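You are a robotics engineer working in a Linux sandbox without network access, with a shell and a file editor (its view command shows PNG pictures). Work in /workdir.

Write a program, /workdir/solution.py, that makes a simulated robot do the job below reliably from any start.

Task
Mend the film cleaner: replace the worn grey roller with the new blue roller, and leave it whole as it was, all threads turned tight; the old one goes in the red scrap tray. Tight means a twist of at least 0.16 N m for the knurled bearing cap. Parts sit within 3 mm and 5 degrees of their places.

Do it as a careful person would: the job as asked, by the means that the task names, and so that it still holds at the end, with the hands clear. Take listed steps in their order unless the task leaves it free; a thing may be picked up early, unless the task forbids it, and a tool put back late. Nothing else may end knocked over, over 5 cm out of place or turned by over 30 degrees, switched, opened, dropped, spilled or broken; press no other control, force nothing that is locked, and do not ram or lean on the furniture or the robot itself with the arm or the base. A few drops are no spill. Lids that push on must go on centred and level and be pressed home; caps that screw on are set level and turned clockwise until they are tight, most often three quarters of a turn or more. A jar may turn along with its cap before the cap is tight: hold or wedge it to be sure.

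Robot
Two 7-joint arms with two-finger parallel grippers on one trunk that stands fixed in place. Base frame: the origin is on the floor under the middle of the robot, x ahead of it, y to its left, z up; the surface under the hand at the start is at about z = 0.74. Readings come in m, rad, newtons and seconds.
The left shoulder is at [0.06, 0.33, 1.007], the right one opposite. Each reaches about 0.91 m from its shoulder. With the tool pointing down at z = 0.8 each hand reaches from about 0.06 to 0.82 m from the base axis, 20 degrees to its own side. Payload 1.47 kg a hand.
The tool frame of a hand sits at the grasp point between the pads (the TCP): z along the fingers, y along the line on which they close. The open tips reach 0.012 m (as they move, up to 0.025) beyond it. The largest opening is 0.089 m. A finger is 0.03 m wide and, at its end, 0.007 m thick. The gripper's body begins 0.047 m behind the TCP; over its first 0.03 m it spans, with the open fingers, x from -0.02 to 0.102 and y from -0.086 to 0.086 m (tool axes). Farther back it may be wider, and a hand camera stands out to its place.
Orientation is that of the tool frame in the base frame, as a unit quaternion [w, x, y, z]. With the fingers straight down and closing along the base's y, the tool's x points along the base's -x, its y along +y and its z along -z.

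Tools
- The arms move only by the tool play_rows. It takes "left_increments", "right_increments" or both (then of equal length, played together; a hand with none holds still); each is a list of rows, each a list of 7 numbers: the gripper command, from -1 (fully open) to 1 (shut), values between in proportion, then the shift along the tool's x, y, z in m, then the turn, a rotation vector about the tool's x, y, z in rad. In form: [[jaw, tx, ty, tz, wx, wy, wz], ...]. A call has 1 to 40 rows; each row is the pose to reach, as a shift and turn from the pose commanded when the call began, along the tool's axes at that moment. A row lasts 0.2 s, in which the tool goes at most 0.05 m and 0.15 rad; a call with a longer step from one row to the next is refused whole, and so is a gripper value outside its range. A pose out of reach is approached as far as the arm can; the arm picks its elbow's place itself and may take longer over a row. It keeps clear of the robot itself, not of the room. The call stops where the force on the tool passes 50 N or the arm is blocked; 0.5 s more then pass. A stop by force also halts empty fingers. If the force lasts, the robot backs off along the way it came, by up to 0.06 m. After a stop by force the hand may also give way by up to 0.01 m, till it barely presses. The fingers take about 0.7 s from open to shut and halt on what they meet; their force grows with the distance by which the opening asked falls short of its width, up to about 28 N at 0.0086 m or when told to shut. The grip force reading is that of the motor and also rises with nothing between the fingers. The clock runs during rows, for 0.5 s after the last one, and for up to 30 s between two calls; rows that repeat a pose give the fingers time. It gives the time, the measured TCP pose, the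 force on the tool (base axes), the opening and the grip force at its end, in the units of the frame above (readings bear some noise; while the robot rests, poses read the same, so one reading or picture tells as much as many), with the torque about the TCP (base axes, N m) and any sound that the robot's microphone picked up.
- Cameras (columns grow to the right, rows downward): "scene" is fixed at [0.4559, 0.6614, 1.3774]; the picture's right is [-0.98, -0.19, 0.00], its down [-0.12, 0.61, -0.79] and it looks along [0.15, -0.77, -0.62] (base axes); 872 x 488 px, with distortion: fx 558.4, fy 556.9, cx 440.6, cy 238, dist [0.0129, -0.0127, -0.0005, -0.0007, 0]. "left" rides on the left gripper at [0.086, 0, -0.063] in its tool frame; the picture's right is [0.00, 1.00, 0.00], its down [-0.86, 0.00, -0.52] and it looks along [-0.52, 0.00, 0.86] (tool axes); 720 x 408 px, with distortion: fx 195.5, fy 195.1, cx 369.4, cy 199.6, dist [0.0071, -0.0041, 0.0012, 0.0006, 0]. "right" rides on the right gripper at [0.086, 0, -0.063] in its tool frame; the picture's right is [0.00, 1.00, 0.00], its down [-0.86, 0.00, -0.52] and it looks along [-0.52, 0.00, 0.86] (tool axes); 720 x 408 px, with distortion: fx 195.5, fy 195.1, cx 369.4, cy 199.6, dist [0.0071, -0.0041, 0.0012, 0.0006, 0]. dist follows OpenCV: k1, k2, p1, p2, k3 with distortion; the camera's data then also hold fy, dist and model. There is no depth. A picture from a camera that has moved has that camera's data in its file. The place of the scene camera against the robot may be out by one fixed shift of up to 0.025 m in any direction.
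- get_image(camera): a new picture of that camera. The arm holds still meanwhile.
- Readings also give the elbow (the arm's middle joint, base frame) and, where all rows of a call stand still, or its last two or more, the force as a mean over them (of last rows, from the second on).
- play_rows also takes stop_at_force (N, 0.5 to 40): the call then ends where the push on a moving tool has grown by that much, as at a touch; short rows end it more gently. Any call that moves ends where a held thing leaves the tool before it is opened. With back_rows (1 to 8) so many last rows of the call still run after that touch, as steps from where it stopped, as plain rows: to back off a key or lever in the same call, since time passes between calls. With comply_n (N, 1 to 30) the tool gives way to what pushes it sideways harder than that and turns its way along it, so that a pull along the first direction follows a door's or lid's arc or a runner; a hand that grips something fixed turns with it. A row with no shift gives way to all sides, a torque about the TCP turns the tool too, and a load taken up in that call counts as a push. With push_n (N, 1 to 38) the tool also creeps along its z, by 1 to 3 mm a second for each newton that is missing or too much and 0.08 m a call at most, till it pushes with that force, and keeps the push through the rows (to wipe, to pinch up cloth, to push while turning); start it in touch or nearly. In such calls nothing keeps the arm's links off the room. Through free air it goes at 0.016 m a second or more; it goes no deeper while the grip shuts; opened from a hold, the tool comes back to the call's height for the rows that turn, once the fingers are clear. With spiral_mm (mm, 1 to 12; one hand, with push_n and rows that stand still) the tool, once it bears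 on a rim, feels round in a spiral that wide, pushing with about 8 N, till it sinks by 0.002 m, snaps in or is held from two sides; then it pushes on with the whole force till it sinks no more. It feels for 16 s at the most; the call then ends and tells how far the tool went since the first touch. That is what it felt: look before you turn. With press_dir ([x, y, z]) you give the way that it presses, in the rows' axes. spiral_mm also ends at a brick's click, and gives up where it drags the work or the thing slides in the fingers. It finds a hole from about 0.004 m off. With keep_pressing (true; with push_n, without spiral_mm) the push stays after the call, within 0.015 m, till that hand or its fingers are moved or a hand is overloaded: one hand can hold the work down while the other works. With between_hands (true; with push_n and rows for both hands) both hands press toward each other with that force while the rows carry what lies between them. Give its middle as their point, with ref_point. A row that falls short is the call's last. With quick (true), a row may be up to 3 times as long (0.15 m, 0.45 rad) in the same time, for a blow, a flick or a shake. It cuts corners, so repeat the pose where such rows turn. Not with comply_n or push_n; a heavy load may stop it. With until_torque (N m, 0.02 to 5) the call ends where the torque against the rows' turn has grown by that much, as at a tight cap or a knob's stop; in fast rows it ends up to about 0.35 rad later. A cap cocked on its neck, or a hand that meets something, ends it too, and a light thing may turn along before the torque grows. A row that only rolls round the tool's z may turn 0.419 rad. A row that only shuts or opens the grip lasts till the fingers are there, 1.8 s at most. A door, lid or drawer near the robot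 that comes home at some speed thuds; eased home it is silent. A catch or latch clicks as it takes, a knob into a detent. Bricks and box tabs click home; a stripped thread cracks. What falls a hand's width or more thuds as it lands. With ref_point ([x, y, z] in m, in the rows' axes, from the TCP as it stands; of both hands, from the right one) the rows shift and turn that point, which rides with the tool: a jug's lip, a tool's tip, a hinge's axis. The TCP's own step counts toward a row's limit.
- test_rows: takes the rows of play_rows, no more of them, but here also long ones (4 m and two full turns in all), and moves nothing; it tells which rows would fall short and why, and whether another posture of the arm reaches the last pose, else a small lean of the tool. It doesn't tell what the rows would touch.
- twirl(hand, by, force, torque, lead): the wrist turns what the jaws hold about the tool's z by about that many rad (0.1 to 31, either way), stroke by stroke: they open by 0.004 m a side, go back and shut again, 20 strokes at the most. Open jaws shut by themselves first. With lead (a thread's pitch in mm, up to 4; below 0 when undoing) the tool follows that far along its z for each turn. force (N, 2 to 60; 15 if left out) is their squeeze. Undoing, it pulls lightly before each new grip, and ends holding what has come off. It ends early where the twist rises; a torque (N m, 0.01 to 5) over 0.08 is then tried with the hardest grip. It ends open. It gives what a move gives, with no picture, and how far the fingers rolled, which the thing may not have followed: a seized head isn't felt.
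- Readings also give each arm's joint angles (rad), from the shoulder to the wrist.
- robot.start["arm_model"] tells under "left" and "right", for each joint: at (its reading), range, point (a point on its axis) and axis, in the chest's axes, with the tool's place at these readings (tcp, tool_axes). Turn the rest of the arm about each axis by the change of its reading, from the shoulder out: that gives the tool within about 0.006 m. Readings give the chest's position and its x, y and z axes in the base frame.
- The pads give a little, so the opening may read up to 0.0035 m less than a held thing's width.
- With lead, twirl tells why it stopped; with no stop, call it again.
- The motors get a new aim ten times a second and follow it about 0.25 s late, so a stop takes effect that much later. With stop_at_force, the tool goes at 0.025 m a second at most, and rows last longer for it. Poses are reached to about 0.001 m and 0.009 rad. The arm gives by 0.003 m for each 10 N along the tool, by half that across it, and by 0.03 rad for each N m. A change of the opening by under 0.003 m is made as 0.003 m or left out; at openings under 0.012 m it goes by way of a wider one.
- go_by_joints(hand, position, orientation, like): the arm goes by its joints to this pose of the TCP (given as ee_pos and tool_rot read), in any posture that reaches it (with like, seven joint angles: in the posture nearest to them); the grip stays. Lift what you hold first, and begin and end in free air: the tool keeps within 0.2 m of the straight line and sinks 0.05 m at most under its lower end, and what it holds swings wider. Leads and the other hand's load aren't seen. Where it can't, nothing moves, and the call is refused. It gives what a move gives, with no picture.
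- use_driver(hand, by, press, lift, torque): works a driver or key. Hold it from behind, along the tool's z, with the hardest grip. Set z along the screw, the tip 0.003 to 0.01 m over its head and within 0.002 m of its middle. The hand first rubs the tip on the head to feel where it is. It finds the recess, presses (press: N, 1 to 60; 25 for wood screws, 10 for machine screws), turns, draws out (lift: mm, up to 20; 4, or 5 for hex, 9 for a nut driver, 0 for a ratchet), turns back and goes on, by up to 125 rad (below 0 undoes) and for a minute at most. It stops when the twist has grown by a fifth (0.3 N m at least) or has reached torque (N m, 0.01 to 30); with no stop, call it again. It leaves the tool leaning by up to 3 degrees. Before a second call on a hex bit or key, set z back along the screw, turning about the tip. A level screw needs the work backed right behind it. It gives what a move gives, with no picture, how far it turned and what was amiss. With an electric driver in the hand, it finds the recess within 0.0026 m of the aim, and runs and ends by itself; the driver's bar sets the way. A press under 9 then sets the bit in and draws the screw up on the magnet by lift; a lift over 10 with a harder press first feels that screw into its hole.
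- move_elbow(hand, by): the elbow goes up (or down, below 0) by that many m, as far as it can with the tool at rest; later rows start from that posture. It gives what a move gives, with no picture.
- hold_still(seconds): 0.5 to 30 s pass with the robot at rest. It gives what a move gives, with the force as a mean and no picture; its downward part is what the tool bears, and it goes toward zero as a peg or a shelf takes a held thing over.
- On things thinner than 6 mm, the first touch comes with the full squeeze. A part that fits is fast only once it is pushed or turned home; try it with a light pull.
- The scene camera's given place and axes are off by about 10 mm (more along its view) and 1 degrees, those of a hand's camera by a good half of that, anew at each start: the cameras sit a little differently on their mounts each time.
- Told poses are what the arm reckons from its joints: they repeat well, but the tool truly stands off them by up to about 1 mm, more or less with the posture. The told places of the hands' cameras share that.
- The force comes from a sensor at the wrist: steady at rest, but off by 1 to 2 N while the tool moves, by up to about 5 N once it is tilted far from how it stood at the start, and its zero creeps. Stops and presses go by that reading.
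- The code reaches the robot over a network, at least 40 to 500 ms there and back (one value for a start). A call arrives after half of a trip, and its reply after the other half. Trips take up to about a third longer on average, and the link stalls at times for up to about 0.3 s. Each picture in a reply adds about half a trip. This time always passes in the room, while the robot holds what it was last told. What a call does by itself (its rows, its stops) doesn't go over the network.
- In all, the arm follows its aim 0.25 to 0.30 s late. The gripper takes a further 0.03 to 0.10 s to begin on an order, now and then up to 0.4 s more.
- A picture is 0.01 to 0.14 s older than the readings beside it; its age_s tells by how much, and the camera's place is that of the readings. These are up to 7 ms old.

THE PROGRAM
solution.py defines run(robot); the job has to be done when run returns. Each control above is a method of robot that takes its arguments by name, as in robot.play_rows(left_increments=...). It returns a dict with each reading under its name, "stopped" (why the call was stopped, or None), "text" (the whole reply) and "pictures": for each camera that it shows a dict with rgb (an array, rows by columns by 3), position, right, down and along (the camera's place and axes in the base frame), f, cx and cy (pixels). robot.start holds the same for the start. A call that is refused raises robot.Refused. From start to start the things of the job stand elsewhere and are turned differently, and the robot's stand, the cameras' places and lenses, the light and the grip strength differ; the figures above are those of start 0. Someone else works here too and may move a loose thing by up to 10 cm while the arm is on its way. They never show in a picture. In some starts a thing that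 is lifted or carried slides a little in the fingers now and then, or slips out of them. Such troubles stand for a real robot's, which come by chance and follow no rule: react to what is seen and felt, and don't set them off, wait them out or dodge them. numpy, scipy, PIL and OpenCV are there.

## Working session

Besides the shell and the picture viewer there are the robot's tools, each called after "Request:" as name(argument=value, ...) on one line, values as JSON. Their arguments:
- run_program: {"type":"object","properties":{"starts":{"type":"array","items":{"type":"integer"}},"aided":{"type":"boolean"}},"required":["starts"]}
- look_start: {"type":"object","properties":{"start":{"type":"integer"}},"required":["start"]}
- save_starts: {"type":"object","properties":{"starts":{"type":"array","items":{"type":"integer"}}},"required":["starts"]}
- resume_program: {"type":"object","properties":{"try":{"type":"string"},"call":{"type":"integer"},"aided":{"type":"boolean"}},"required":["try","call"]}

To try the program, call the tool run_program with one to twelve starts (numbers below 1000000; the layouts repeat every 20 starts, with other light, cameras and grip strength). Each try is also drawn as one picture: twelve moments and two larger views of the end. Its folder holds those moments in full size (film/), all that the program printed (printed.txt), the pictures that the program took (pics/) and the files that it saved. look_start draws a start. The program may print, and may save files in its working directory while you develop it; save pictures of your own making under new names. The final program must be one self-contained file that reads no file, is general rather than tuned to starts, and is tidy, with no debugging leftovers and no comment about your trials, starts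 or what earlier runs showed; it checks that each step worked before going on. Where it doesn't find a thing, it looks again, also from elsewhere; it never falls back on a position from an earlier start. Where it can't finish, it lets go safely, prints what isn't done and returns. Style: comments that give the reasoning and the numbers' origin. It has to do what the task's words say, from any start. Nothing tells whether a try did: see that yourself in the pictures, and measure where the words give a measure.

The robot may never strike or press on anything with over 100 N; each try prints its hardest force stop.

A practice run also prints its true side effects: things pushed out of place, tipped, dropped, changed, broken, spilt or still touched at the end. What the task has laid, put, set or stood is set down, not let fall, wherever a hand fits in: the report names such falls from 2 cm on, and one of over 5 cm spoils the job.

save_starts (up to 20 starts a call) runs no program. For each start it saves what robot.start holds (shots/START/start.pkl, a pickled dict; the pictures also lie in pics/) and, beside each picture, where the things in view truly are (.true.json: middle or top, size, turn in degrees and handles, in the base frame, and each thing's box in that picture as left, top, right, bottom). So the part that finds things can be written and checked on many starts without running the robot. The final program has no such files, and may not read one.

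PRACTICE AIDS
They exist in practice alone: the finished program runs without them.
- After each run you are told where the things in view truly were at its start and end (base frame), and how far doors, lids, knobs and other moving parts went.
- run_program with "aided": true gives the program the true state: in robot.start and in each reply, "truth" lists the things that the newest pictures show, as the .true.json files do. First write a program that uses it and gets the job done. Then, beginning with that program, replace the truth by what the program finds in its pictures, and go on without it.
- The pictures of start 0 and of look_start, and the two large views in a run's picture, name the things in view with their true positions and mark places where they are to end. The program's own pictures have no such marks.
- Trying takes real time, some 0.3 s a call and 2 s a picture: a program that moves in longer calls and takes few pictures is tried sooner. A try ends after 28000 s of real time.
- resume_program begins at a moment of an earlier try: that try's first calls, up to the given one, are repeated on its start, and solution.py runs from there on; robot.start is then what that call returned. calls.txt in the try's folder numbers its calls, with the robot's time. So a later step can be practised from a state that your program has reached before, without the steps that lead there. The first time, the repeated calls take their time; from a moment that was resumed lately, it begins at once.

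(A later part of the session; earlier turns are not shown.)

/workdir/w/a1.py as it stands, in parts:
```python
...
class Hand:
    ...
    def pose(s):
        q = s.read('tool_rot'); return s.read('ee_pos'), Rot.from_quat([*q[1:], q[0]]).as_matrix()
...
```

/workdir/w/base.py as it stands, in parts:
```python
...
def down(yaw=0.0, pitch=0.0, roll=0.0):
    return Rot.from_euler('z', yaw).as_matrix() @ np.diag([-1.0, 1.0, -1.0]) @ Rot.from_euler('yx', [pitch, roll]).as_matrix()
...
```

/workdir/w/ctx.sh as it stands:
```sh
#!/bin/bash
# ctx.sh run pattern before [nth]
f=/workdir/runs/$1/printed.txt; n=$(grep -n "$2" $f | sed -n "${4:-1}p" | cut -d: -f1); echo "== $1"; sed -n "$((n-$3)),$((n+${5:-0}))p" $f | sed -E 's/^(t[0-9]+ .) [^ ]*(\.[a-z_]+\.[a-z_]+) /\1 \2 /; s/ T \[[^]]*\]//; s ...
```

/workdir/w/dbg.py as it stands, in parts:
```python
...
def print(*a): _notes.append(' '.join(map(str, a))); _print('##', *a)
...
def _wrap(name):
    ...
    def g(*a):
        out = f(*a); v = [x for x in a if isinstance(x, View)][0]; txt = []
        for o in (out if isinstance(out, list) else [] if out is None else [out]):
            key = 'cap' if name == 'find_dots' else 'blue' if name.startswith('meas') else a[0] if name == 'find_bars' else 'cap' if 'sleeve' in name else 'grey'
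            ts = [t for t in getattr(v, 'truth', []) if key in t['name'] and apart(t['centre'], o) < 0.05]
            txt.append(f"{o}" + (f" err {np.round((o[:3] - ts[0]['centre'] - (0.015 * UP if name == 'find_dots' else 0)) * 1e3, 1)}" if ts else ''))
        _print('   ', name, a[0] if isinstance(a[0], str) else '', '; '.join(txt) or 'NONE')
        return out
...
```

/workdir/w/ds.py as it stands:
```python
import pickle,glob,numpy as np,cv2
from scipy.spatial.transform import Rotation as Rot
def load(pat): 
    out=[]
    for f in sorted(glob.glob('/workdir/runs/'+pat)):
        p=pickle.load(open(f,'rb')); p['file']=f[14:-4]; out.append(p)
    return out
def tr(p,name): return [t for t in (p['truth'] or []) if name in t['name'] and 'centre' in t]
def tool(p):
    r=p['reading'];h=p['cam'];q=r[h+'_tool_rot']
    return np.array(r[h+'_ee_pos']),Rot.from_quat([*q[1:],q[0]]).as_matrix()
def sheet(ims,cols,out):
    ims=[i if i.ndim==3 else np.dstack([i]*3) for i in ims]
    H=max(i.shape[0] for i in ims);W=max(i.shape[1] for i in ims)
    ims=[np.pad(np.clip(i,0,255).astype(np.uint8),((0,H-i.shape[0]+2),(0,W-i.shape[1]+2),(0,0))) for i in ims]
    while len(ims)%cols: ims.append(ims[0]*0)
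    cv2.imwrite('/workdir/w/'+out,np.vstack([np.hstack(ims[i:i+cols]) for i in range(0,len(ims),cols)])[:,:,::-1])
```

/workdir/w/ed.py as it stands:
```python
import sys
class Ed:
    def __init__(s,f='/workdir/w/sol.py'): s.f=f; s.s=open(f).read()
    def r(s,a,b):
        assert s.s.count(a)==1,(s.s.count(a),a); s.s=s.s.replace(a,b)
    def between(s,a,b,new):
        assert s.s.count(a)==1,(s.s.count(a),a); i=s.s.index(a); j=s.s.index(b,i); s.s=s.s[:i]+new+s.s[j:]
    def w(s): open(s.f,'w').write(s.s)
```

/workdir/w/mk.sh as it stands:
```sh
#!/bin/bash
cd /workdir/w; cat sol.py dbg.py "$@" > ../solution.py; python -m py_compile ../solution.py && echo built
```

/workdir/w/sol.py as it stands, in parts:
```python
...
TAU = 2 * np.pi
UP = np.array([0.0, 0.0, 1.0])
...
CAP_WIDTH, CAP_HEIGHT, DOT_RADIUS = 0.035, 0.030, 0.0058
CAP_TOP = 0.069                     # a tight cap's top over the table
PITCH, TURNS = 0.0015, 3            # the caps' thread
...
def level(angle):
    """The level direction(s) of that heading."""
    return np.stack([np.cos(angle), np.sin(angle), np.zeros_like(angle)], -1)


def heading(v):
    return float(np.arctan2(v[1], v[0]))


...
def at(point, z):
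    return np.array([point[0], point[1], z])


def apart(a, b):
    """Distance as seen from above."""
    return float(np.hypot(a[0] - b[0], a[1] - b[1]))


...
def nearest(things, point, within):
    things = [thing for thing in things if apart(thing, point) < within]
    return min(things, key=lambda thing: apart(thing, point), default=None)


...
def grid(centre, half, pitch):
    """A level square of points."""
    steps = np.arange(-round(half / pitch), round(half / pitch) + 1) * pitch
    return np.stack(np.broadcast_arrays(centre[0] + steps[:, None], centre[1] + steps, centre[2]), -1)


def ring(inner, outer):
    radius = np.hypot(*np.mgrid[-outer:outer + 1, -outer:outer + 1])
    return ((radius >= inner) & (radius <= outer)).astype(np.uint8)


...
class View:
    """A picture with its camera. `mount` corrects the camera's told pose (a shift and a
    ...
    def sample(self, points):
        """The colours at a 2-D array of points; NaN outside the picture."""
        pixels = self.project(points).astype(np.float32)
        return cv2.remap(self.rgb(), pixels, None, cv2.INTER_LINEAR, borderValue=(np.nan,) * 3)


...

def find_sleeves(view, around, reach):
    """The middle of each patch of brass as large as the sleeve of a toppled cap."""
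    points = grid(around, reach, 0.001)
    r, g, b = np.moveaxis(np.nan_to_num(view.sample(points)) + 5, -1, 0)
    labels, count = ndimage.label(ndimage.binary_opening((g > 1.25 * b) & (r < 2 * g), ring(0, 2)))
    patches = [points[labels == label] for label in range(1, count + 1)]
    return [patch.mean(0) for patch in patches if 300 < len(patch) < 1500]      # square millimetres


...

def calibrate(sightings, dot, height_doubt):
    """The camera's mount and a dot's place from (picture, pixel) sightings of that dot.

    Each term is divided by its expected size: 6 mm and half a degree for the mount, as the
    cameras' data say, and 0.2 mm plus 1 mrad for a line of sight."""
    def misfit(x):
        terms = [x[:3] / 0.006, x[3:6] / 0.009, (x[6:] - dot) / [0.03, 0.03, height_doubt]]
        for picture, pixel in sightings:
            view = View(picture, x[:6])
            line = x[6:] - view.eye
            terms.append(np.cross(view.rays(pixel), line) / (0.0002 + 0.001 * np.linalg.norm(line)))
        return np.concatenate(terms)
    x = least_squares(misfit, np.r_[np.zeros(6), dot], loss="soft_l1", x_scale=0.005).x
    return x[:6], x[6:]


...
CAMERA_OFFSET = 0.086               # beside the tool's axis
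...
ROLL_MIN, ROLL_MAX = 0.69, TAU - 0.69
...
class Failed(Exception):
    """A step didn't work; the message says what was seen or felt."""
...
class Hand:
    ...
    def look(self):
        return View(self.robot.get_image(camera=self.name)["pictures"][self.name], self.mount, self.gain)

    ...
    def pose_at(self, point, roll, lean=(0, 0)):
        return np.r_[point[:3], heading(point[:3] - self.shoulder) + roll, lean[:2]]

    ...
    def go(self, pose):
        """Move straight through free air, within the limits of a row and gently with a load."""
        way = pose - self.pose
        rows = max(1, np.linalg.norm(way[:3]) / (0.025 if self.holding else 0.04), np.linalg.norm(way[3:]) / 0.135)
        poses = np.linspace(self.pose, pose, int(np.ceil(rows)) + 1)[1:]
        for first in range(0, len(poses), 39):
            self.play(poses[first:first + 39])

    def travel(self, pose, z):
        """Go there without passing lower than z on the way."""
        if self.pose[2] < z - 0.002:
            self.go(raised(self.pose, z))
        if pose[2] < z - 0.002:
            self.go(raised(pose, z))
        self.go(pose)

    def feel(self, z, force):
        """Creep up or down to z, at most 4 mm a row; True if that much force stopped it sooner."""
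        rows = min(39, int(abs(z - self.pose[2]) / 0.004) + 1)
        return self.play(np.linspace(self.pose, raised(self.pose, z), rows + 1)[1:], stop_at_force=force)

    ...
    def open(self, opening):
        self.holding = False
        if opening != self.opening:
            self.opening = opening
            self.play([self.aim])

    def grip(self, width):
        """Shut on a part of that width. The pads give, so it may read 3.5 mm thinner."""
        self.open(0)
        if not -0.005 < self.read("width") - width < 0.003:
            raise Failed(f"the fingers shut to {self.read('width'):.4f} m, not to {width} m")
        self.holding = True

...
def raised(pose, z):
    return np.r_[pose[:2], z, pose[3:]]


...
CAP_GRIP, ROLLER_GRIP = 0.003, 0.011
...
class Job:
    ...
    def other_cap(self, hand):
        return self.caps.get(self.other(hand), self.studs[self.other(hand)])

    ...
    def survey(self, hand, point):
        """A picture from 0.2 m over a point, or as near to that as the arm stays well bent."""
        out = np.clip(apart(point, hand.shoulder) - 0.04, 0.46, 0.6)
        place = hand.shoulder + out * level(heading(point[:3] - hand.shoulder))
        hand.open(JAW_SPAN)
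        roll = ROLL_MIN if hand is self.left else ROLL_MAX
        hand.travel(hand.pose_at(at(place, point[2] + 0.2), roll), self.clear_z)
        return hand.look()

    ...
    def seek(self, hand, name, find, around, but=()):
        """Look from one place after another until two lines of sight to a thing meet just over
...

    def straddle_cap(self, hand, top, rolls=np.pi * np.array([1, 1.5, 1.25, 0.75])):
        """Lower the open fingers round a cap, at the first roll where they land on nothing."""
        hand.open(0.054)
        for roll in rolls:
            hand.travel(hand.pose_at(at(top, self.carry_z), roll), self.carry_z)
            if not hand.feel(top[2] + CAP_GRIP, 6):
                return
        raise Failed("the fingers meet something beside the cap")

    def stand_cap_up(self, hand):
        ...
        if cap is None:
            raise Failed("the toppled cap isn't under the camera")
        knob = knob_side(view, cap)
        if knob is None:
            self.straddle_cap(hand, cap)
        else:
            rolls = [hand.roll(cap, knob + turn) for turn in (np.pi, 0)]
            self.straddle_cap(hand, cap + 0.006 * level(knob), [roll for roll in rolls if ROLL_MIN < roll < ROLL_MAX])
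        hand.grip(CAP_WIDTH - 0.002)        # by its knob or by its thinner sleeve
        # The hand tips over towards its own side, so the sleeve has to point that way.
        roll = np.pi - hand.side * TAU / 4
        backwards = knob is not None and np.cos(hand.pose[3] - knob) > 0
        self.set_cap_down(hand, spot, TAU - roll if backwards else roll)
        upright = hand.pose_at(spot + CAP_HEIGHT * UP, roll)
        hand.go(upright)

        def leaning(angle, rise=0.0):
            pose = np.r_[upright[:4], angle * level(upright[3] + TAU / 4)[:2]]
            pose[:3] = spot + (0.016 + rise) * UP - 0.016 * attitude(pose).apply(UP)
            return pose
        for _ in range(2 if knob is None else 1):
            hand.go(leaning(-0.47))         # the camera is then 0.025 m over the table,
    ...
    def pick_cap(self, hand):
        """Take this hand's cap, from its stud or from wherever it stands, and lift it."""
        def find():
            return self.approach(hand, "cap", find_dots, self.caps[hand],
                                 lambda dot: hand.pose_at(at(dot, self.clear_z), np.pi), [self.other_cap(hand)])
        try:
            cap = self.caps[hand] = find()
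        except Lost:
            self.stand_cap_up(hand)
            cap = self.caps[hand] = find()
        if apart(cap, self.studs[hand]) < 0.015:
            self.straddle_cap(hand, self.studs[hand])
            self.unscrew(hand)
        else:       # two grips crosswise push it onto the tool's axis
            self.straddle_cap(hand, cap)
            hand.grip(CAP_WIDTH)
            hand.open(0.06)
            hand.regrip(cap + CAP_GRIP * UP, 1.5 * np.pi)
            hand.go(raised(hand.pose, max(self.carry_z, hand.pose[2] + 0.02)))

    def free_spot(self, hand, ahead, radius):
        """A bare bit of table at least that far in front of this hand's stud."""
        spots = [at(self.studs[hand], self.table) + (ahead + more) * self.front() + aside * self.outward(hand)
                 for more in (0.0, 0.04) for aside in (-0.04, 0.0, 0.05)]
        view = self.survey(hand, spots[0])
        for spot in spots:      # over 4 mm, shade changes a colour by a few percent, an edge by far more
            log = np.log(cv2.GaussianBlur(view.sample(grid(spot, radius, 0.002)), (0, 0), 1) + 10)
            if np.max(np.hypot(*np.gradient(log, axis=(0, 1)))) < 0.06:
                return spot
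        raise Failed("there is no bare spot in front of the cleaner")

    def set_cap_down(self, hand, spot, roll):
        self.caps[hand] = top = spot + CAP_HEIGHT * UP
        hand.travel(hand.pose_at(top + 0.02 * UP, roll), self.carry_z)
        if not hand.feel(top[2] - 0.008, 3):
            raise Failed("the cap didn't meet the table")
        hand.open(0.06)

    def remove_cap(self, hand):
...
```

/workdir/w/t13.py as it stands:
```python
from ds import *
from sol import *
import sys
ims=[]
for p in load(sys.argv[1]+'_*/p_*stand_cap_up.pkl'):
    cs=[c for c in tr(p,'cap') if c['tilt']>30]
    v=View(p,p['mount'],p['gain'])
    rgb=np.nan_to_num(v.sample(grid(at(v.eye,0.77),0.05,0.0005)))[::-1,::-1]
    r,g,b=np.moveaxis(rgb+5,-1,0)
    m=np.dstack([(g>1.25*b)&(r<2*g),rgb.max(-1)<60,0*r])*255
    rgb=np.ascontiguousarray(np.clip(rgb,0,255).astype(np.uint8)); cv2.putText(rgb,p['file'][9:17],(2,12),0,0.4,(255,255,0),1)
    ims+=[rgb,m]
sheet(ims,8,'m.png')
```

```bash
cd /workdir/w; cat > e7.py <<'E'
from ed import Ed
e=Ed()
e.between('def find_sleeves(','def calibrate','''def brass_patches(view, around, reach):
    """Each patch of brass near a point, as its points a millimetre apart."""
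    points = grid(around, reach, 0.001)
    r, g, b = np.moveaxis(np.nan_to_num(view.sample(points)) + 5, -1, 0)
    labels, count = ndimage.label(ndimage.binary_opening((g > 1.25 * b) & (r < 2 * g), ring(0, 2)))
    return [points[labels == label] for label in range(1, count + 1)]


def find_toppled_caps(view, around, reach):
    """The middle of each patch as large as a cap's brass neck, which is 13 by 27 mm from the side."""
    return [patch.mean(0) for patch in brass_patches(view, around, reach) if 200 < len(patch) < 1500]


def knob_side(view, neck):
    """The heading from a toppled cap's neck to its knob, seen from straight above: that is across
    the neck, on the darker side. None if the neck shows round, for the cap is then upside down."""
    patch = min(brass_patches(view, neck, 0.025), key=lambda patch: apart(patch.mean(0), neck))
    spread, ways = np.linalg.eigh(np.cov(patch[:, :2].T))
    if spread[0] > spread[1] / 2:
        return None
    sides = heading(ways[:, 0]), heading(-ways[:, 0])
    return min(sides, key=lambda side: np.mean(abs(view.sample(grid(neck + 0.015 * level(side), 0.006, 0.001)) - KNOB_GREY)))


''')
e.r('''CAP_TOP = 0.069  ''','''KNOB_GREY = 60                      # with the worn roller balanced to a grey of 120
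CAP_TOP = 0.069  ''')
e.between('    def straddle_cap(','        upright = hand','''    def straddle_cap(self, hand, top, rolls=(np.pi, 1.5 * np.pi, 1.25 * np.pi, 0.75 * np.pi)):
        """Lower the open fingers round a cap, at the first roll where they get down to its knob."""
        hand.open(0.054)
        for roll in rolls:
            hand.go(hand.pose_at(at(top, hand.pose[2]), roll))
            if not hand.feel(top[2] + CAP_GRIP, 6):
                return
            if hand.pose[2] < top[2] + CAP_GRIP + 0.004:    # the tips stand on something low
                return hand.go(raised(hand.pose, hand.pose[2] + 0.004))
            hand.go(raised(hand.pose, self.clear_z))
        raise Failed("the fingers land on something beside the cap")

    def stand_cap_up(self, hand):
        """Take a toppled cap to an open spot and turn it upright, a quarter turn at a time."""
        spot = self.free_spot(hand, 0.22, 0.06)
        brass = [*self.studs.values(), self.other_cap(hand)]
        cap = self.seek(hand, "cap", find_toppled_caps, at(self.caps[hand], self.table + CAP_HEIGHT), brass)
        # The middle of the brass in view is some 5 mm under the cap's top.
        cap = at(cap, max(cap[2] + 0.003, self.table + CAP_HEIGHT))
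        beside = cap - CAMERA_OFFSET * level(heading(cap - hand.shoulder))
        hand.travel(hand.pose_at(at(beside, self.clear_z), np.pi), self.clear_z)
        view = hand.look()
        cap = nearest(find_toppled_caps(view, cap, 0.05), cap, 0.02)
        if cap is None:
            raise Failed("the toppled cap isn't under the camera")
        knob = knob_side(view, cap)
        if knob is None:
            self.straddle_cap(hand, cap)
        else:
            rolls = [hand.roll(cap, knob + turn) for turn in (np.pi, 0)]
            self.straddle_cap(hand, cap + 0.009 * level(knob), [roll for roll in rolls if ROLL_MIN < roll < ROLL_MAX])
        hand.grip(CAP_WIDTH)
        # The hand tips over towards its own side, so the neck has to point that way.
        roll = np.pi - 1.4 * hand.side
        backwards = knob is not None and np.cos(hand.pose[3] - knob) > 0
        self.set_cap_down(hand, spot, (roll + np.pi * backwards) % TAU)
''')
e.s=e.s.replace('hand.grip(CAP_WIDTH - 0.002)','hand.grip(CAP_WIDTH)')
e.r("hand.pose_at(at(dot, self.clear_z), np.pi)","hand.pose_at(dot + 0.037 * UP, np.pi)")
e.r("for more in (0.0, 0.04) for aside in (-0.04, 0.0, 0.05)]","for more in (0, 0.04) for aside in (-0.04, 0, 0.05, -0.1, 0.1)]")
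e.r("place = hand.shoulder + out * level(heading(point[:3] - hand.shoulder))","place = hand.shoulder + out * level(np.clip(heading(point[:3] - hand.shoulder), -1, 1))")
e.r('"""A picture from 0.2 m over a point, or as near to that as the arm stays well bent."""','"""A picture from 0.2 m over a point, or as near to that as the arm moves with ease."""')
e.w()
E
python e7.py; sed -i "s/'sleeve' in name/'cap' in name/" dbg.py; cat > t16.py <<'E'
from ds import *
from sol import *
import sys
for p in load(sys.argv[1]+'_*/p_*stand_cap_up.pkl'):
    c=[c for c in tr(p,'cap') if c['tilt']>30][0]
    v=View(p,p['mount'],p['gain']); cap=nearest(find_toppled_caps(v,at(v.eye,0.771),0.05),v.eye,0.03)
    k=knob_side(v,cap); pa=min(brass_patches(v,cap,0.025),key=lambda q:apart(q.mean(0),cap)); sp=np.linalg.eigvalsh(np.cov(pa[:,:2].T))
    d=[np.mean(abs(v.sample(grid(cap+0.015*level(s),0.006,0.001))-KNOB_GREY)).round() for s in (k,k+np.pi)] if k is not None else ''
    print(p['file'][:17],c['tilt'],c['yaw'],None if k is None else round(np.degrees(k)),len(pa),round(sp[0]/sp[1],2),((cap+(0 if k is None else 0.009*level(k))-c['centre'])*1e3).round(1),d)
E
python t16.py 011
```

```text
011_start33/p_042 90 2.0 89 359 0.36 [-1. -0. 13.] [np.float32(9.0), np.float32(35.0)]
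011_start33/p_056 90 3.0 91 358 0.37 [-0.8  0.7 14. ] [np.float32(9.0), np.float32(38.0)]
011_start33/p_070 90 5.0 95 368 0.38 [-1.2 -0.4 14. ] [np.float32(8.0), np.float32(41.0)]
011_start41/p_023 180 41.0 None 689 0.95 [-0.6 -0.2 16. ] 
011_start41/p_047 180 -22.0 None 688 0.96 [-0.4 -1.1 16. ] 
011_start42/p_023 180 -55.0 None 685 0.98 [-0.3 -0.9 16. ] 
011_start46/p_025 94 -13.0 -100 371 0.34 [ 0.9 -2.1 13. ] [np.float32(13.0), np.float32(50.0)]
011_start46/p_047 180 48.0 None 700 0.99 [-1.   1.6 16. ] 
011_start47/p_035 90 -6.0 84 325 0.31 [-2.6  2.2 13. ] [np.float32(14.0), np.float32(20.0)]
011_start47/p_056 90 -6.0 83 323 0.31 [-2.6  1.9 13. ] [np.float32(11.0), np.float32(25.0)]
011_start47/p_077 90 -6.0 83 322 0.3 [-2.2  1.9 13. ] [np.float32(12.0), np.float32(23.0)]
011_start47/p_101 90 11.0 101 336 0.3 [-0.6  0.  13. ] [np.float32(13.0), np.float32(19.0)]
011_start47/p_115 90 0.0 89 338 0.3 [ 0.3 -0.1 13. ] [np.float32(20.0), np.float32(21.0)]
011_start50/p_023 180 59.0 None 718 0.97 [ 0.6 -2.4 16. ] 
```

```bash
cd /workdir/w; cat > e7.py <<'E'
from ed import Ed
e=Ed()
e.between('def knob_side(','def calibrate','''def knob_side(view, neck):
    """The heading from a toppled cap's neck to its knob, seen from straight above; None if the
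    neck shows round, for the cap is then upside down."""
    def unlike_knob(side):      # a dark grey; its tint tells more than its brightness, which shade alters
        r, g, b = view.sample(grid(neck + 0.015 * level(side), 0.006, 0.001)).mean((0, 1)) + 1
        return abs(np.log(g / 60)) + 3 * abs(np.log(b / r) - 0.14)

    patch = min(brass_patches(view, neck, 0.025), key=lambda patch: apart(patch.mean(0), neck))
    spread, ways = np.linalg.eigh(np.cov(patch[:, :2].T))
    if spread[0] > 0.6 * spread[1]:
        return None
    return min(heading(ways[:, 0]), heading(-ways[:, 0]), key=unlike_knob)


''')
e.r('''KNOB_GREY = 60                      # with the worn roller balanced to a grey of 120
''','')
e.w()
E
python e7.py; sed -i "s/d=\[np.mean(abs(v.sample(grid(cap+0.015\*level(s),0.006,0.001))-KNOB_GREY)).round() for/d=[v.sample(grid(cap+0.015*level(s),0.006,0.001)).mean((0,1)).round().tolist() for/" t16.py; python t16.py 011 | grep -v None | cut -c1-32,58-
cat > inj1.py <<'E'
FAULTS = {k: [('l', 'remove_cap.set_cap_down.travel.go', f), ('r', 'remove_cap.set_cap_down.travel.go', g)] for k, (f, g) in
  {10: (0.4, 0.3), 3: (0.3, 0.3), 2: (0.6, 0.4), 5: (0.4, 0.4), 7: (0.8, 0.15), 13: (0.15, 0.4), 8: (0.15, 0.15), 11: (0.6, 0.6)}.items()}
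class _Stop(Exception): pass
def _stop(s, hand): raise _Stop()
Job.scrap_grey_roller = _stop
E
./mk.sh inj0.py inj1.py
cat > caprep.sh <<'E'
for d in /workdir/runs/$1_*; do echo == $(basename $d); grep -h '^##\|KNOB\|NOW knurled.* \(180\|[0-9][0-9]*[0-9]\)$\|Error' $d/printed.txt | grep -v 'slipped out' | sed "s/Trying to take the //; s/'name': 'knurled bearing cap', //; s/'size'.*'yaw'/yaw/; s/, 'foot.*//; s/knurled bearing //; s/remove_cap.set_cap_down.travel.go//" | cut -c1-110; done
E
```

```text
011_start33/p_042 90 2.0 89 359 , 54.0, 61.0], [78.0, 40.0, 42.0]]
011_start33/p_056 90 3.0 91 358 2.0, 55.0, 62.0], [101.0, 51.0, 53.0]]
011_start33/p_070 90 5.0 95 368 4.0, 56.0, 63.0], [126.0, 65.0, 66.0]]
011_start46/p_025 94 -13.0 -100  [[45.0, 47.0, 52.0], [52.0, 83.0, 157.0]]
011_start47/p_035 90 -6.0 84 32543.0, 46.0, 52.0], [58.0, 77.0, 100.0]]
011_start47/p_056 90 -6.0 83 32347.0, 49.0, 56.0], [63.0, 83.0, 108.0]]
011_start47/p_077 90 -6.0 83 3225.0, 48.0, 54.0], [61.0, 80.0, 104.0]]
011_start47/p_101 90 11.0 101 3360.0, 63.0, 70.0], [61.0, 77.0, 97.0]]
011_start47/p_115 90 0.0 89 338 .0, 74.0, 82.0], [61.0, 77.0, 99.0]]
built
```

Request:
run_program(starts=[50,43,42,45,47,33,48,31], aided=true)

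```text
start 50: the program ran to its end; ended at 706 s after 331 calls; force stops 0; side effects: none; picture: runs/012_start50/film.png
truly, at the start (base frame, m): new blue roller middle [0.506, 0.213, 0.764], turned 18.0 degrees; knurled bearing cap middle [0.58, 0.09, 0.794], turned -90.0 degrees; knurled bearing cap middle [0.58, -0.12, 0.794], turned -90.0 degrees; worn grey roller middle [0.58, -0.015, 0.773], turned -90.0 degrees; red scrap tray top [0.61, -0.27, 0.744], turned 180.0 degrees; roller rest middle [0.506, 0.215, 0.753], turned 18.0 degrees; red scrap tray middle [0.61, -0.27, 0.754], turned 180.0 degrees; leaflet middle [0.777, 0.031, 0.873], turned -92.0 degrees
truly, at the end (base frame, m): new blue roller middle [0.503, 0.23, 0.764], turned 15.0 degrees; knurled bearing cap middle [0.452, 0.048, 0.755], turned -12.0 degrees; knurled bearing cap middle [0.45, -0.08, 0.755], turned -109.0 degrees; worn grey roller middle [0.58, -0.015, 0.773], turned -90.0 degrees; red scrap tray top [0.61, -0.271, 0.744], turned -180.0 degrees; red scrap tray middle [0.61, -0.271, 0.754], turned -180.0 degrees; roller rest middle [0.502, 0.231, 0.753], turned 15.0 degrees; leaflet middle [0.777, 0.031, 0.873], turned -92.0 degrees

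start 43: the program ran to its end; ended at 508 s after 289 calls; force stops 0; side effects: none; picture: runs/012_start43/film.png
truly, at the start (base frame, m): new blue roller middle [0.612, 0.27, 0.764], turned -24.0 degrees; knurled bearing cap middle [0.68, 0.14, 0.794], turned -90.0 degrees; knurled bearing cap middle [0.68, -0.07, 0.794], turned -90.0 degrees; worn grey roller middle [0.68, 0.035, 0.773], turned -90.0 degrees; red scrap tray top [0.71, -0.22, 0.744], turned 180.0 degrees; roller rest middle [0.613, 0.271, 0.753], turned -24.0 degrees; red scrap tray middle [0.71, -0.22, 0.754], turned 180.0 degrees
truly, at the end (base frame, m): new blue roller middle [0.615, 0.277, 0.764], turned -21.0 degrees; knurled bearing cap middle [0.55, 0.101, 0.755], turned 29.0 degrees; knurled bearing cap middle [0.55, -0.03, 0.755], turned -113.0 degrees; worn grey roller middle [0.68, 0.035, 0.773], turned -90.0 degrees; red scrap tray top [0.71, -0.22, 0.744], turned 180.0 degrees; red scrap tray middle [0.71, -0.22, 0.754], turned 180.0 degrees; roller rest middle [0.615, 0.278, 0.753], turned -21.0 degrees; leaflet middle [0.955, 0.122, 0.873], turned -104.0 degrees

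start 42: the program ran to its end; ended at 535 s after 263 calls; force stops 0; side effects: none; picture: runs/012_start42/film.png
truly, at the start (base frame, m): new blue roller middle [0.675, 0.31, 0.764], turned 9.0 degrees; knurled bearing cap middle [0.68, 0.19, 0.794], turned -90.0 degrees; knurled bearing cap middle [0.68, -0.02, 0.794], turned -90.0 degrees; worn grey roller middle [0.68, 0.085, 0.773], turned -90.0 degrees; red scrap tray top [0.71, -0.17, 0.744], turned 180.0 degrees; roller rest middle [0.674, 0.311, 0.753], turned 9.0 degrees; red scrap tray middle [0.71, -0.17, 0.754], turned 180.0 degrees
truly, at the end (base frame, m): new blue roller middle [0.675, 0.31, 0.764], turned 9.0 degrees; knurled bearing cap middle [0.549, 0.156, 0.755], turned 0.0 degrees; knurled bearing cap middle [0.551, 0.02, 0.755], turned -48.0 degrees; worn grey roller middle [0.68, 0.085, 0.773], turned -90.0 degrees; red scrap tray top [0.71, -0.17, 0.744], turned 180.0 degrees; red scrap tray middle [0.71, -0.17, 0.754], turned 180.0 degrees; roller rest middle [0.674, 0.311, 0.753], turned 9.0 degrees; leaflet middle [0.984, 0.066, 0.873], turned -86.0 degrees

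start 45: the program ran to its end; ended at 764 s after 322 calls; force stops 0; side effects: none; picture: runs/012_start45/film.png
truly, at the start (base frame, m): new blue roller middle [0.49, 0.27, 0.764], turned -1.0 degrees; knurled bearing cap middle [0.58, 0.14, 0.794], turned -90.0 degrees; knurled bearing cap middle [0.58, -0.07, 0.794], turned -90.0 degrees; worn grey roller middle [0.58, 0.035, 0.773], turned -90.0 degrees; red scrap tray top [0.61, -0.22, 0.744], turned 180.0 degrees; roller rest middle [0.49, 0.271, 0.753], turned -1.0 degrees; red scrap tray middle [0.61, -0.22, 0.754], turned 180.0 degrees
truly, at the end (base frame, m):

start 47: the program ran to its end; ended at 573 s after 301 calls; force stops 0; side effects: none; picture: runs/012_start47/film.png
truly, at the start (base frame, m): new blue roller middle [0.636, 0.309, 0.764], turned -12.0 degrees; knurled bearing cap middle [0.63, 0.14, 0.794], turned -90.0 degrees; knurled bearing cap middle [0.63, -0.07, 0.794], turned -90.0 degrees; worn grey roller middle [0.63, 0.035, 0.773], turned -90.0 degrees; red scrap tray top [0.66, -0.22, 0.744], turned 180.0 degrees; red scrap tray middle [0.66, -0.22, 0.754], turned 180.0 degrees; roller rest middle [0.636, 0.31, 0.753], turned -12.0 degrees
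truly, at the end (base frame, m): new blue roller middle [0.636, 0.309, 0.764], turned -12.0 degrees; knurled bearing cap middle [0.501, 0.138, 0.755], turned 61.0 degrees; knurled bearing cap middle [0.563, -0.147, 0.757], turned -70.0 degrees; worn grey roller middle [0.63, 0.035, 0.773], turned -90.0 degrees; red scrap tray top [0.663, -0.219, 0.744], turned 180.0 degrees; roller rest middle [0.636, 0.31, 0.753], turned -12.0 degrees; red scrap tray middle [0.663, -0.219, 0.754], turned 180.0 degrees

start 33: the program ran to its end; ended at 611 s after 295 calls; force stops 0; side effects: none; picture: runs/012_start33/film.png
truly, at the start (base frame, m): new blue roller middle [0.633, 0.189, 0.764], turned 32.0 degrees; knurled bearing cap middle [0.63, 0.04, 0.794], turned -90.0 degrees; knurled bearing cap middle [0.63, -0.17, 0.794], turned -90.0 degrees; worn grey roller middle [0.63, -0.065, 0.773], turned -90.0 degrees; red scrap tray top [0.66, -0.32, 0.744], turned 180.0 degrees; red scrap tray middle [0.66, -0.32, 0.754], turned 180.0 degrees; roller rest middle [0.633, 0.191, 0.753], turned 32.0 degrees
truly, at the end (base frame, m): new blue roller middle [0.633, 0.189, 0.764], turned 32.0 degrees; knurled bearing cap middle [0.5, 0.005, 0.755], turned 17.0 degrees; knurled bearing cap middle [0.59, -0.247, 0.755], turned 37.0 degrees; worn grey roller middle [0.63, -0.065, 0.773], turned -90.0 degrees; red scrap tray top [0.665, -0.304, 0.744], turned -172.0 degrees; red scrap tray middle [0.665, -0.304, 0.754], turned -172.0 degrees; roller rest middle [0.633, 0.191, 0.753], turned 32.0 degrees

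start 48: the program ran to its end; ended at 414 s after 207 calls; force stops 0; side effects: none; picture: runs/012_start48/film.png
truly, at the start (base frame, m): new blue roller middle [0.614, 0.26, 0.764], turned 22.0 degrees; knurled bearing cap middle [0.58, 0.09, 0.794], turned -90.0 degrees; knurled bearing cap middle [0.58, -0.12, 0.794], turned -90.0 degrees; worn grey roller middle [0.58, -0.015, 0.773], turned -90.0 degrees; red scrap tray top [0.61, -0.27, 0.744], turned 180.0 degrees; red scrap tray middle [0.61, -0.27, 0.754], turned 180.0 degrees; roller rest middle [0.614, 0.261, 0.753], turned 22.0 degrees
truly, at the end (base frame, m): knurled bearing cap middle [0.446, -0.006, 0.755], turned -39.0 degrees; knurled bearing cap middle [0.45, -0.12, 0.755], turned -176.0 degrees; worn grey roller middle [0.58, -0.015, 0.773], turned -90.0 degrees; red scrap tray top [0.61, -0.27, 0.744], turned 180.0 degrees; red scrap tray middle [0.61, -0.27, 0.754], turned 180.0 degrees; leaflet middle [0.879, -0.027, 0.873], turned -94.0 degrees

start 31: the program ran to its end; ended at 421 s after 229 calls; force stops 0; side effects: none; picture: runs/012_start31/film.png
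truly, at the start (base frame, m): new blue roller middle [0.643, 0.278, 0.764], turned -32.0 degrees; knurled bearing cap middle [0.58, 0.14, 0.794], turned -90.0 degrees; knurled bearing cap middle [0.58, -0.07, 0.794], turned -90.0 degrees; worn grey roller middle [0.58, 0.035, 0.773], turned -90.0 degrees; red scrap tray top [0.61, -0.22, 0.744], turned 180.0 degrees; red scrap tray middle [0.61, -0.22, 0.754], turned 180.0 degrees; roller rest middle [0.643, 0.279, 0.753], turned -32.0 degrees
truly, at the end (base frame, m): new blue roller middle [0.643, 0.278, 0.764], turned -32.0 degrees; knurled bearing cap middle [0.449, 0.184, 0.755], turned -36.0 degrees; knurled bearing cap middle [0.451, -0.029, 0.755], turned -14.0 degrees; worn grey roller middle [0.58, 0.035, 0.773], turned -90.0 degrees; red scrap tray top [0.61, -0.22, 0.744], turned 180.0 degrees; red scrap tray middle [0.61, -0.22, 0.754], turned 180.0 degrees; roller rest middle [0.643, 0.279, 0.753], turned -32.0 degrees; leaflet middle [0.905, 0.015, 0.873], turned -87.0 degrees
```

```bash
cd /workdir/w; bash caprep.sh 012
```

```text
== 012_start31
## INJECT l  0.6
## left cap off: the left hand fell short of its pose.
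## INJECT r  0.6
NOW cap [0.466, -0.103, 0.755] -6.0 180
    KNOB None [{'centre': [0.466, -0.103, 0.755], yaw: -6.0, 'tilt': 180
== 012_start33
## INJECT l  0.15
NOW cap [0.486, 0.194, 0.758] 98.0 90
    KNOB 0.15123818938473557 [{'centre': [0.486, 0.194, 0.758], yaw: 98.0, 'tilt': 90
## INJECT r  0.4
NOW cap [0.59, -0.25, 0.755] 37.0 180
    KNOB None [{'centre': [0.59, -0.25, 0.755], yaw: 37.0, 'tilt': 180
## right cap off: the fingers shut to 0.0389 m, not to 0.035 m.
    KNOB None [{'centre': [0.591, -0.248, 0.755], yaw: 37.0, 'tilt': 180
## right cap off: the fingers shut to 0.0389 m, not to 0.035 m.
    KNOB None [{'centre': [0.59, -0.248, 0.755], yaw: 37.0, 'tilt': 180
## right cap off: the fingers shut to 0.0389 m, not to 0.035 m.
## Not done: take the right cap off; lay the grey roller in the tray; fit the blue roller; screw the left cap 
== 012_start42
## INJECT l  0.6
NOW cap [0.579, 0.227, 0.755] 72.0 180
    KNOB None [{'centre': [0.579, 0.227, 0.755], yaw: 72.0, 'tilt': 180
## INJECT r  0.4
NOW cap [0.637, -0.095, 0.758] -1.0 90
    KNOB 1.511309764356567 [{'centre': [0.637, -0.095, 0.758], yaw: -1.0, 'tilt': 90
== 012_start43
## INJECT l  0.3
NOW cap [0.623, 0.212, 0.755] 38.0 180
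    KNOB None [{'centre': [0.623, 0.212, 0.755], yaw: 38.0, 'tilt': 180
    KNOB -2.225994513037324 [{'centre': [0.591, 0.226, 0.758], yaw: -38.0, 'tilt': 90
## INJECT r  0.3
NOW cap [0.628, -0.117, 0.755] 56.0 180
    KNOB None [{'centre': [0.628, -0.117, 0.755], yaw: 56.0, 'tilt': 180
== 012_start45
## INJECT l  0.4
NOW cap [0.532, 0.19, 0.755] 31.0 180
    KNOB None [{'centre': [0.532, 0.19, 0.755], yaw: 31.0, 'tilt': 180
## INJECT r  0.4
NOW cap [0.536, -0.107, 0.762] 44.0 148
    KNOB None [{'centre': [0.536, -0.107, 0.762], yaw: 44.0, 'tilt': 148
## right cap off: the fingers shut to 0.0000 m, not to 0.035 m.
    KNOB None []
## right cap off: the fingers land on something beside the cap.
    KNOB None []
## right cap off: the fingers land on something beside the cap.
## Not done: take the right cap off; lay the grey roller in the tray; fit the blue roller; screw the left cap 
== 012_start47
## INJECT l  0.8
NOW cap [0.482, 0.046, 0.755] -20.0 180
    KNOB None [{'centre': [0.482, 0.046, 0.755], yaw: -20.0, 'tilt': 180
## INJECT r  0.15
NOW cap [0.555, -0.15, 0.757] -73.0 90
    KNOB None [{'centre': [0.555, -0.15, 0.757], yaw: -73.0, 'tilt': 90
## right cap off: the fingers shut to 0.0300 m, not to 0.035 m.
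    KNOB -2.7590006275887364 [{'centre': [0.563, -0.147, 0.757], yaw: -70.0, 'tilt': 90
## right cap off: the fingers land on something beside the cap.
    KNOB -2.764875526621642 [{'centre': [0.563, -0.147, 0.757], yaw: -70.0, 'tilt': 90
## right cap off: the fingers land on something beside the cap.
## Not done: take the right cap off; lay the grey roller in the tray; fit the blue roller; screw the left cap 
== 012_start48
## INJECT l  0.15
## INJECT r  0.15
NOW cap [0.486, -0.065, 0.758] 88.0 90
    KNOB -0.040208438428901344 [{'centre': [0.486, -0.065, 0.758], yaw: 88.0, 'tilt': 90
== 012_start50
## INJECT l  0.4
NOW cap [0.508, 0.172, 0.757] 116.0 90
    KNOB 0.4722557394753813 [{'centre': [0.508, 0.172, 0.757], yaw: 116.0, 'tilt': 90
## left cap off: the fingers land on something beside the cap.
    KNOB 0.46108352083585913 [{'centre': [0.508, 0.172, 0.757], yaw: 116.0, 'tilt': 90
## left cap off: the fingers land on something beside the cap.
    KNOB 0.43541361754905783 [{'centre': [0.508, 0.172, 0.757], yaw: 116.0, 'tilt': 90
## INJECT r  0.3
NOW cap [0.501, -0.173, 0.755] 86.0 180
    KNOB None [{'centre': [0.501, -0.173, 0.755], yaw: 86.0, 'tilt': 180
```

```bash
cd /workdir; w/ctx.sh 012_start45 'KNOB' 4 2 4;  w/ctx.sh 012_start31 'fell short' 3; grep -h '^END.*cap' runs/012_start45/printed.txt | cut -c1-150;  w/ctx.sh 012_start45 'KNOB' 0 1 5; w/ctx.sh 012_start47 'KNOB' 0 3 6;  w/ctx.sh 012_start33 'KNOB' 0 2 5; sed -i "s/sys.argv\[1\]+'_\*/sys.argv[1]+'*/; s/ims+=\[rgb,m\]/ims+=[rgb]/" w/t13.py; cd w; python t13.py '012_start'
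```

```text
== 012_start45
 SEEK cap [ 0.5373 -0.111 0.767 ]
t502 r .travel.go [ 0.4593 -0.1472 0.8524 3.5729] e [ 0.2 -0.3 -0.3] [ 1 -1 4] F [ 0.6 0.1 -0.4] w 0.0888 j [0.1 0.1 0.3 0. ] 
LOOK 47 remove_cap.pick_cap.stand_cap_up
 find_toppled_caps [ 0.5359 -0.1117 0.77 ] err [-0.1 -4.7 8. ]
 KNOB None [{'name': 'knurled bearing cap', 'centre': [0.536, -0.107, 0.762], 'size': [0.035, 0.035, 0.03], 'yaw': 44.0, 'tilt': 148, 'foot_top_z': [0.736, 0.788]}]
t505 r .straddle_cap.open [ 0.4593 -0.1469 0.8524 3.5748] e [ 0.1 0.1 -0.2] [ 3 -3 2] F [ 0.5 0.1 -0.3] w 0.054 j [0.1 0.1 0.3 0. ] 
t506 r .straddle_cap.go [ 0.5361 -0.1116 0.8522 3.5748] e [ 0.2 0.1 -0.4] [ 3 -1 -4] F [ 0.6 0.1 -0.3] w 0.054 j [0.1 0.3 0.4 0.1] 
t511 r .straddle_cap.feel [ 0.5365 -0.111 0.7919 3.5748] e [ 0.6 0.7 18.9] [ 3 -1 -4] F [0.2 0.5 0.9] w 0.054 j [0.1 0.4 0.3 0.1] ): the force on the tool change 
t513 r .straddle_cap.go [ 0.5358 -0.1114 0.8527 3.5666] e [-0.1 0.3 0. ] [-5 -2 -2] F [ 0. 0.1 -0.3] w 0.054 j [0.1 0.3 0.3 0.1] 
== 012_start31
t152 l .grip.open [0.495 0.1112 0.7777 2.671 ] e [2.5 1.4 3.9] [ 2 4 -6] F [0.3 4. 7.5] w 0.0346 j [0.3 0.4 0.1 0.1] IH [-2.2 0.4 22.7] y-46 t0 z0.755
t153 l .pick_cap.open [0.4947 0.1111 0.7777 2.671 ] e [2.2 1.3 3.9] [ 2 4 -6] F [-0.1 0.1 0. ] w 0.0605 j [0.3 0.4 0.1 0.1] IH [-2. 0.1 22.7] y-46 t0 z0.755
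t155 l .pick_cap.regrip [0.4865 0.1061 0.7686 4.2327] e [-5.8 -3.5 -4.6] [-8 -4 14] F [-6.9 -4. -1. ] w 0.0608 j [ 0.6 0.4 -0.1 1.5] IH [10.1 0. 13.5] y-42 t0 z0.755
## Trying to take the left cap off: the left hand fell short of its pose.
== 012_start45
 KNOB None [{'name': 'knurled bearing cap', 'centre': [0.532, 0.19, 0.755], 'size': [0.035, 0.035, 0.03], 'yaw': 31.0, 'tilt': 180, 'foot_top_z': [0.74, 0.77]}]
t216 l .straddle_cap.open [0.4514 0.2153 0.8532 2.8606] e [ 0.1 -0. 0.1] [ 6 -1 2] F [ 0.4 -0.1 0.1] w 0.054 j [ 0.1 -0. 0.2 -0. ] 
t218 l .straddle_cap.go [0.5333 0.1917 0.853 2.8606] e [ 0.4 -0.2 -0.1] [ 3 2 -2] F [ 0. -0.2 0.2] w 0.054 j [0.1 0.2 0.2 0. ] 
t223 l .straddle_cap.feel [0.5328 0.192 0.7753 2.8606] e [-0.1 0.1 2.2] [ 3 -2 -2] F [-1.3 0.7 4. ] w 0.054 j [0.1 0.4 0.2 0.1] IH [-0.3 2.1 20.3] y31 t180 z0.755
t225 l .grip.open [0.5346 0.1909 0.7775 2.8567] e [ 1.8 -1. 3.7] [-2 -3 -1] F [-0.5 -0.9 7.5] w 0.0336 j [0.1 0.4 0.2 0.1] IH [-1.6 0.3 22.5] y29 t180 z0.755
t227 l .travel.go [0.5335 0.192 0.8328 2.8586] e [ 0.7 0.1 -0.3] [0 1 3] F [ 0.2 -0.1 0. ] w 0.0336 j [0.1 0.3 0.2 0.1] IH [-1.4 0.4 21.8] y29 t180 z0.811
== 012_start47
 KNOB -2.7590006275887364 [{'name': 'knurled bearing cap', 'centre': [0.563, -0.147, 0.757], 'size': [0.035, 0.035, 0.03], 'yaw': -70.0, 'tilt': 90, 'foot_top_z': [0.735, 0.778]}]
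t496 r .straddle_cap.open [ 0.4934 -0.1714 0.8524 3.4933] e [-0.3 0.4 -0.7] [ 2 2 -2] F [-0.3 -0.1 0.5] w 0.0535 j [0.2 0.1 0.1 0. ] 
t497 r .straddle_cap.go [ 0.5632 -0.1488 0.8525 3.5199] e [ 0.3 -0. -0.6] [-4 -1 4] F [-0.5 -0.6 0. ] w 0.0535 j [0.2 0.4 0.1 0. ] 
t502 r .straddle_cap.feel [ 0.5634 -0.1485 0.7909 3.5199] e [ 0.5 0.3 17.8] [-4 -4 -1] F [-0.7 -0.3 1.2] w 0.0535 j [0.3 0.5 0.1 0. ] ): the force on the tool change IH [ 0.2 -1.7 33.9] y-70 t90 z0.757
t503 r .straddle_cap.go [ 0.5634 -0.1494 0.8531 3.5199] e [ 0.5 -0.6 0. ] [-4 -2 -2] F [-0.1 -0.3 -0.3] w 0.0535 j [0.2 0.3 0.1 0. ] 
## Trying to take the right cap off: the fingers land on something beside the cap.
t506 r .travel.go [ 0.5604 -0.4909 0.9459 2.8646] e [ 0.5 -0.8 -1.1] [-3 4 -3] F [-0.2 -0.5 -0.1] w 0.0535 j [-0.1 0.2 -0.2 -0.1] 
== 012_start33
 KNOB None [{'name': 'knurled bearing cap', 'centre': [0.59, -0.25, 0.755], 'size': [0.035, 0.035, 0.03], 'yaw': 37.0, 'tilt': 180, 'foot_top_z': [0.74, 0.77]}]
t435 r .straddle_cap.open [ 0.5051 -0.2651 0.8522 3.2858] e [ 0.2 0.2 -0.2] [ 0 -1 1] F [-0.2 -0.2 0.7] w 0.054 j [0. 0.1 0.1 0. ] 
t437 r .straddle_cap.go [ 0.5896 -0.2498 0.8525 3.2938] e [-0.3 0.6 0.1] [ 3 0 -2] F [ 0. -0.3 0.8] w 0.054 j [-0.1 0.4 0.2 0.1] 
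t442 r .straddle_cap.feel [ 0.59 -0.25 0.7726 3.2938] e [ 0.1 0.4 -0.1] [ 3 0 -4] F [-0.2 -0.2 0.8] w 0.054 j [-0. 0.5 0.2 0.1] IH [-0.1 -0. 17.6] y37 t180 z0.755
t448 r .grip.open [ 0.5902 -0.2502 0.773 3.2938] e [0.3 0. 0.3] [ 2 2 -1] F [-1. -0.3 1.6] w 0.0389 j [-0. 0.5 0.2 0.1] IH [ 0.9 -1. 18. ] y37 t180 z0.755
## Trying to take the right cap off: the fingers shut to 0.0389 m, not to 0.035 m.
```

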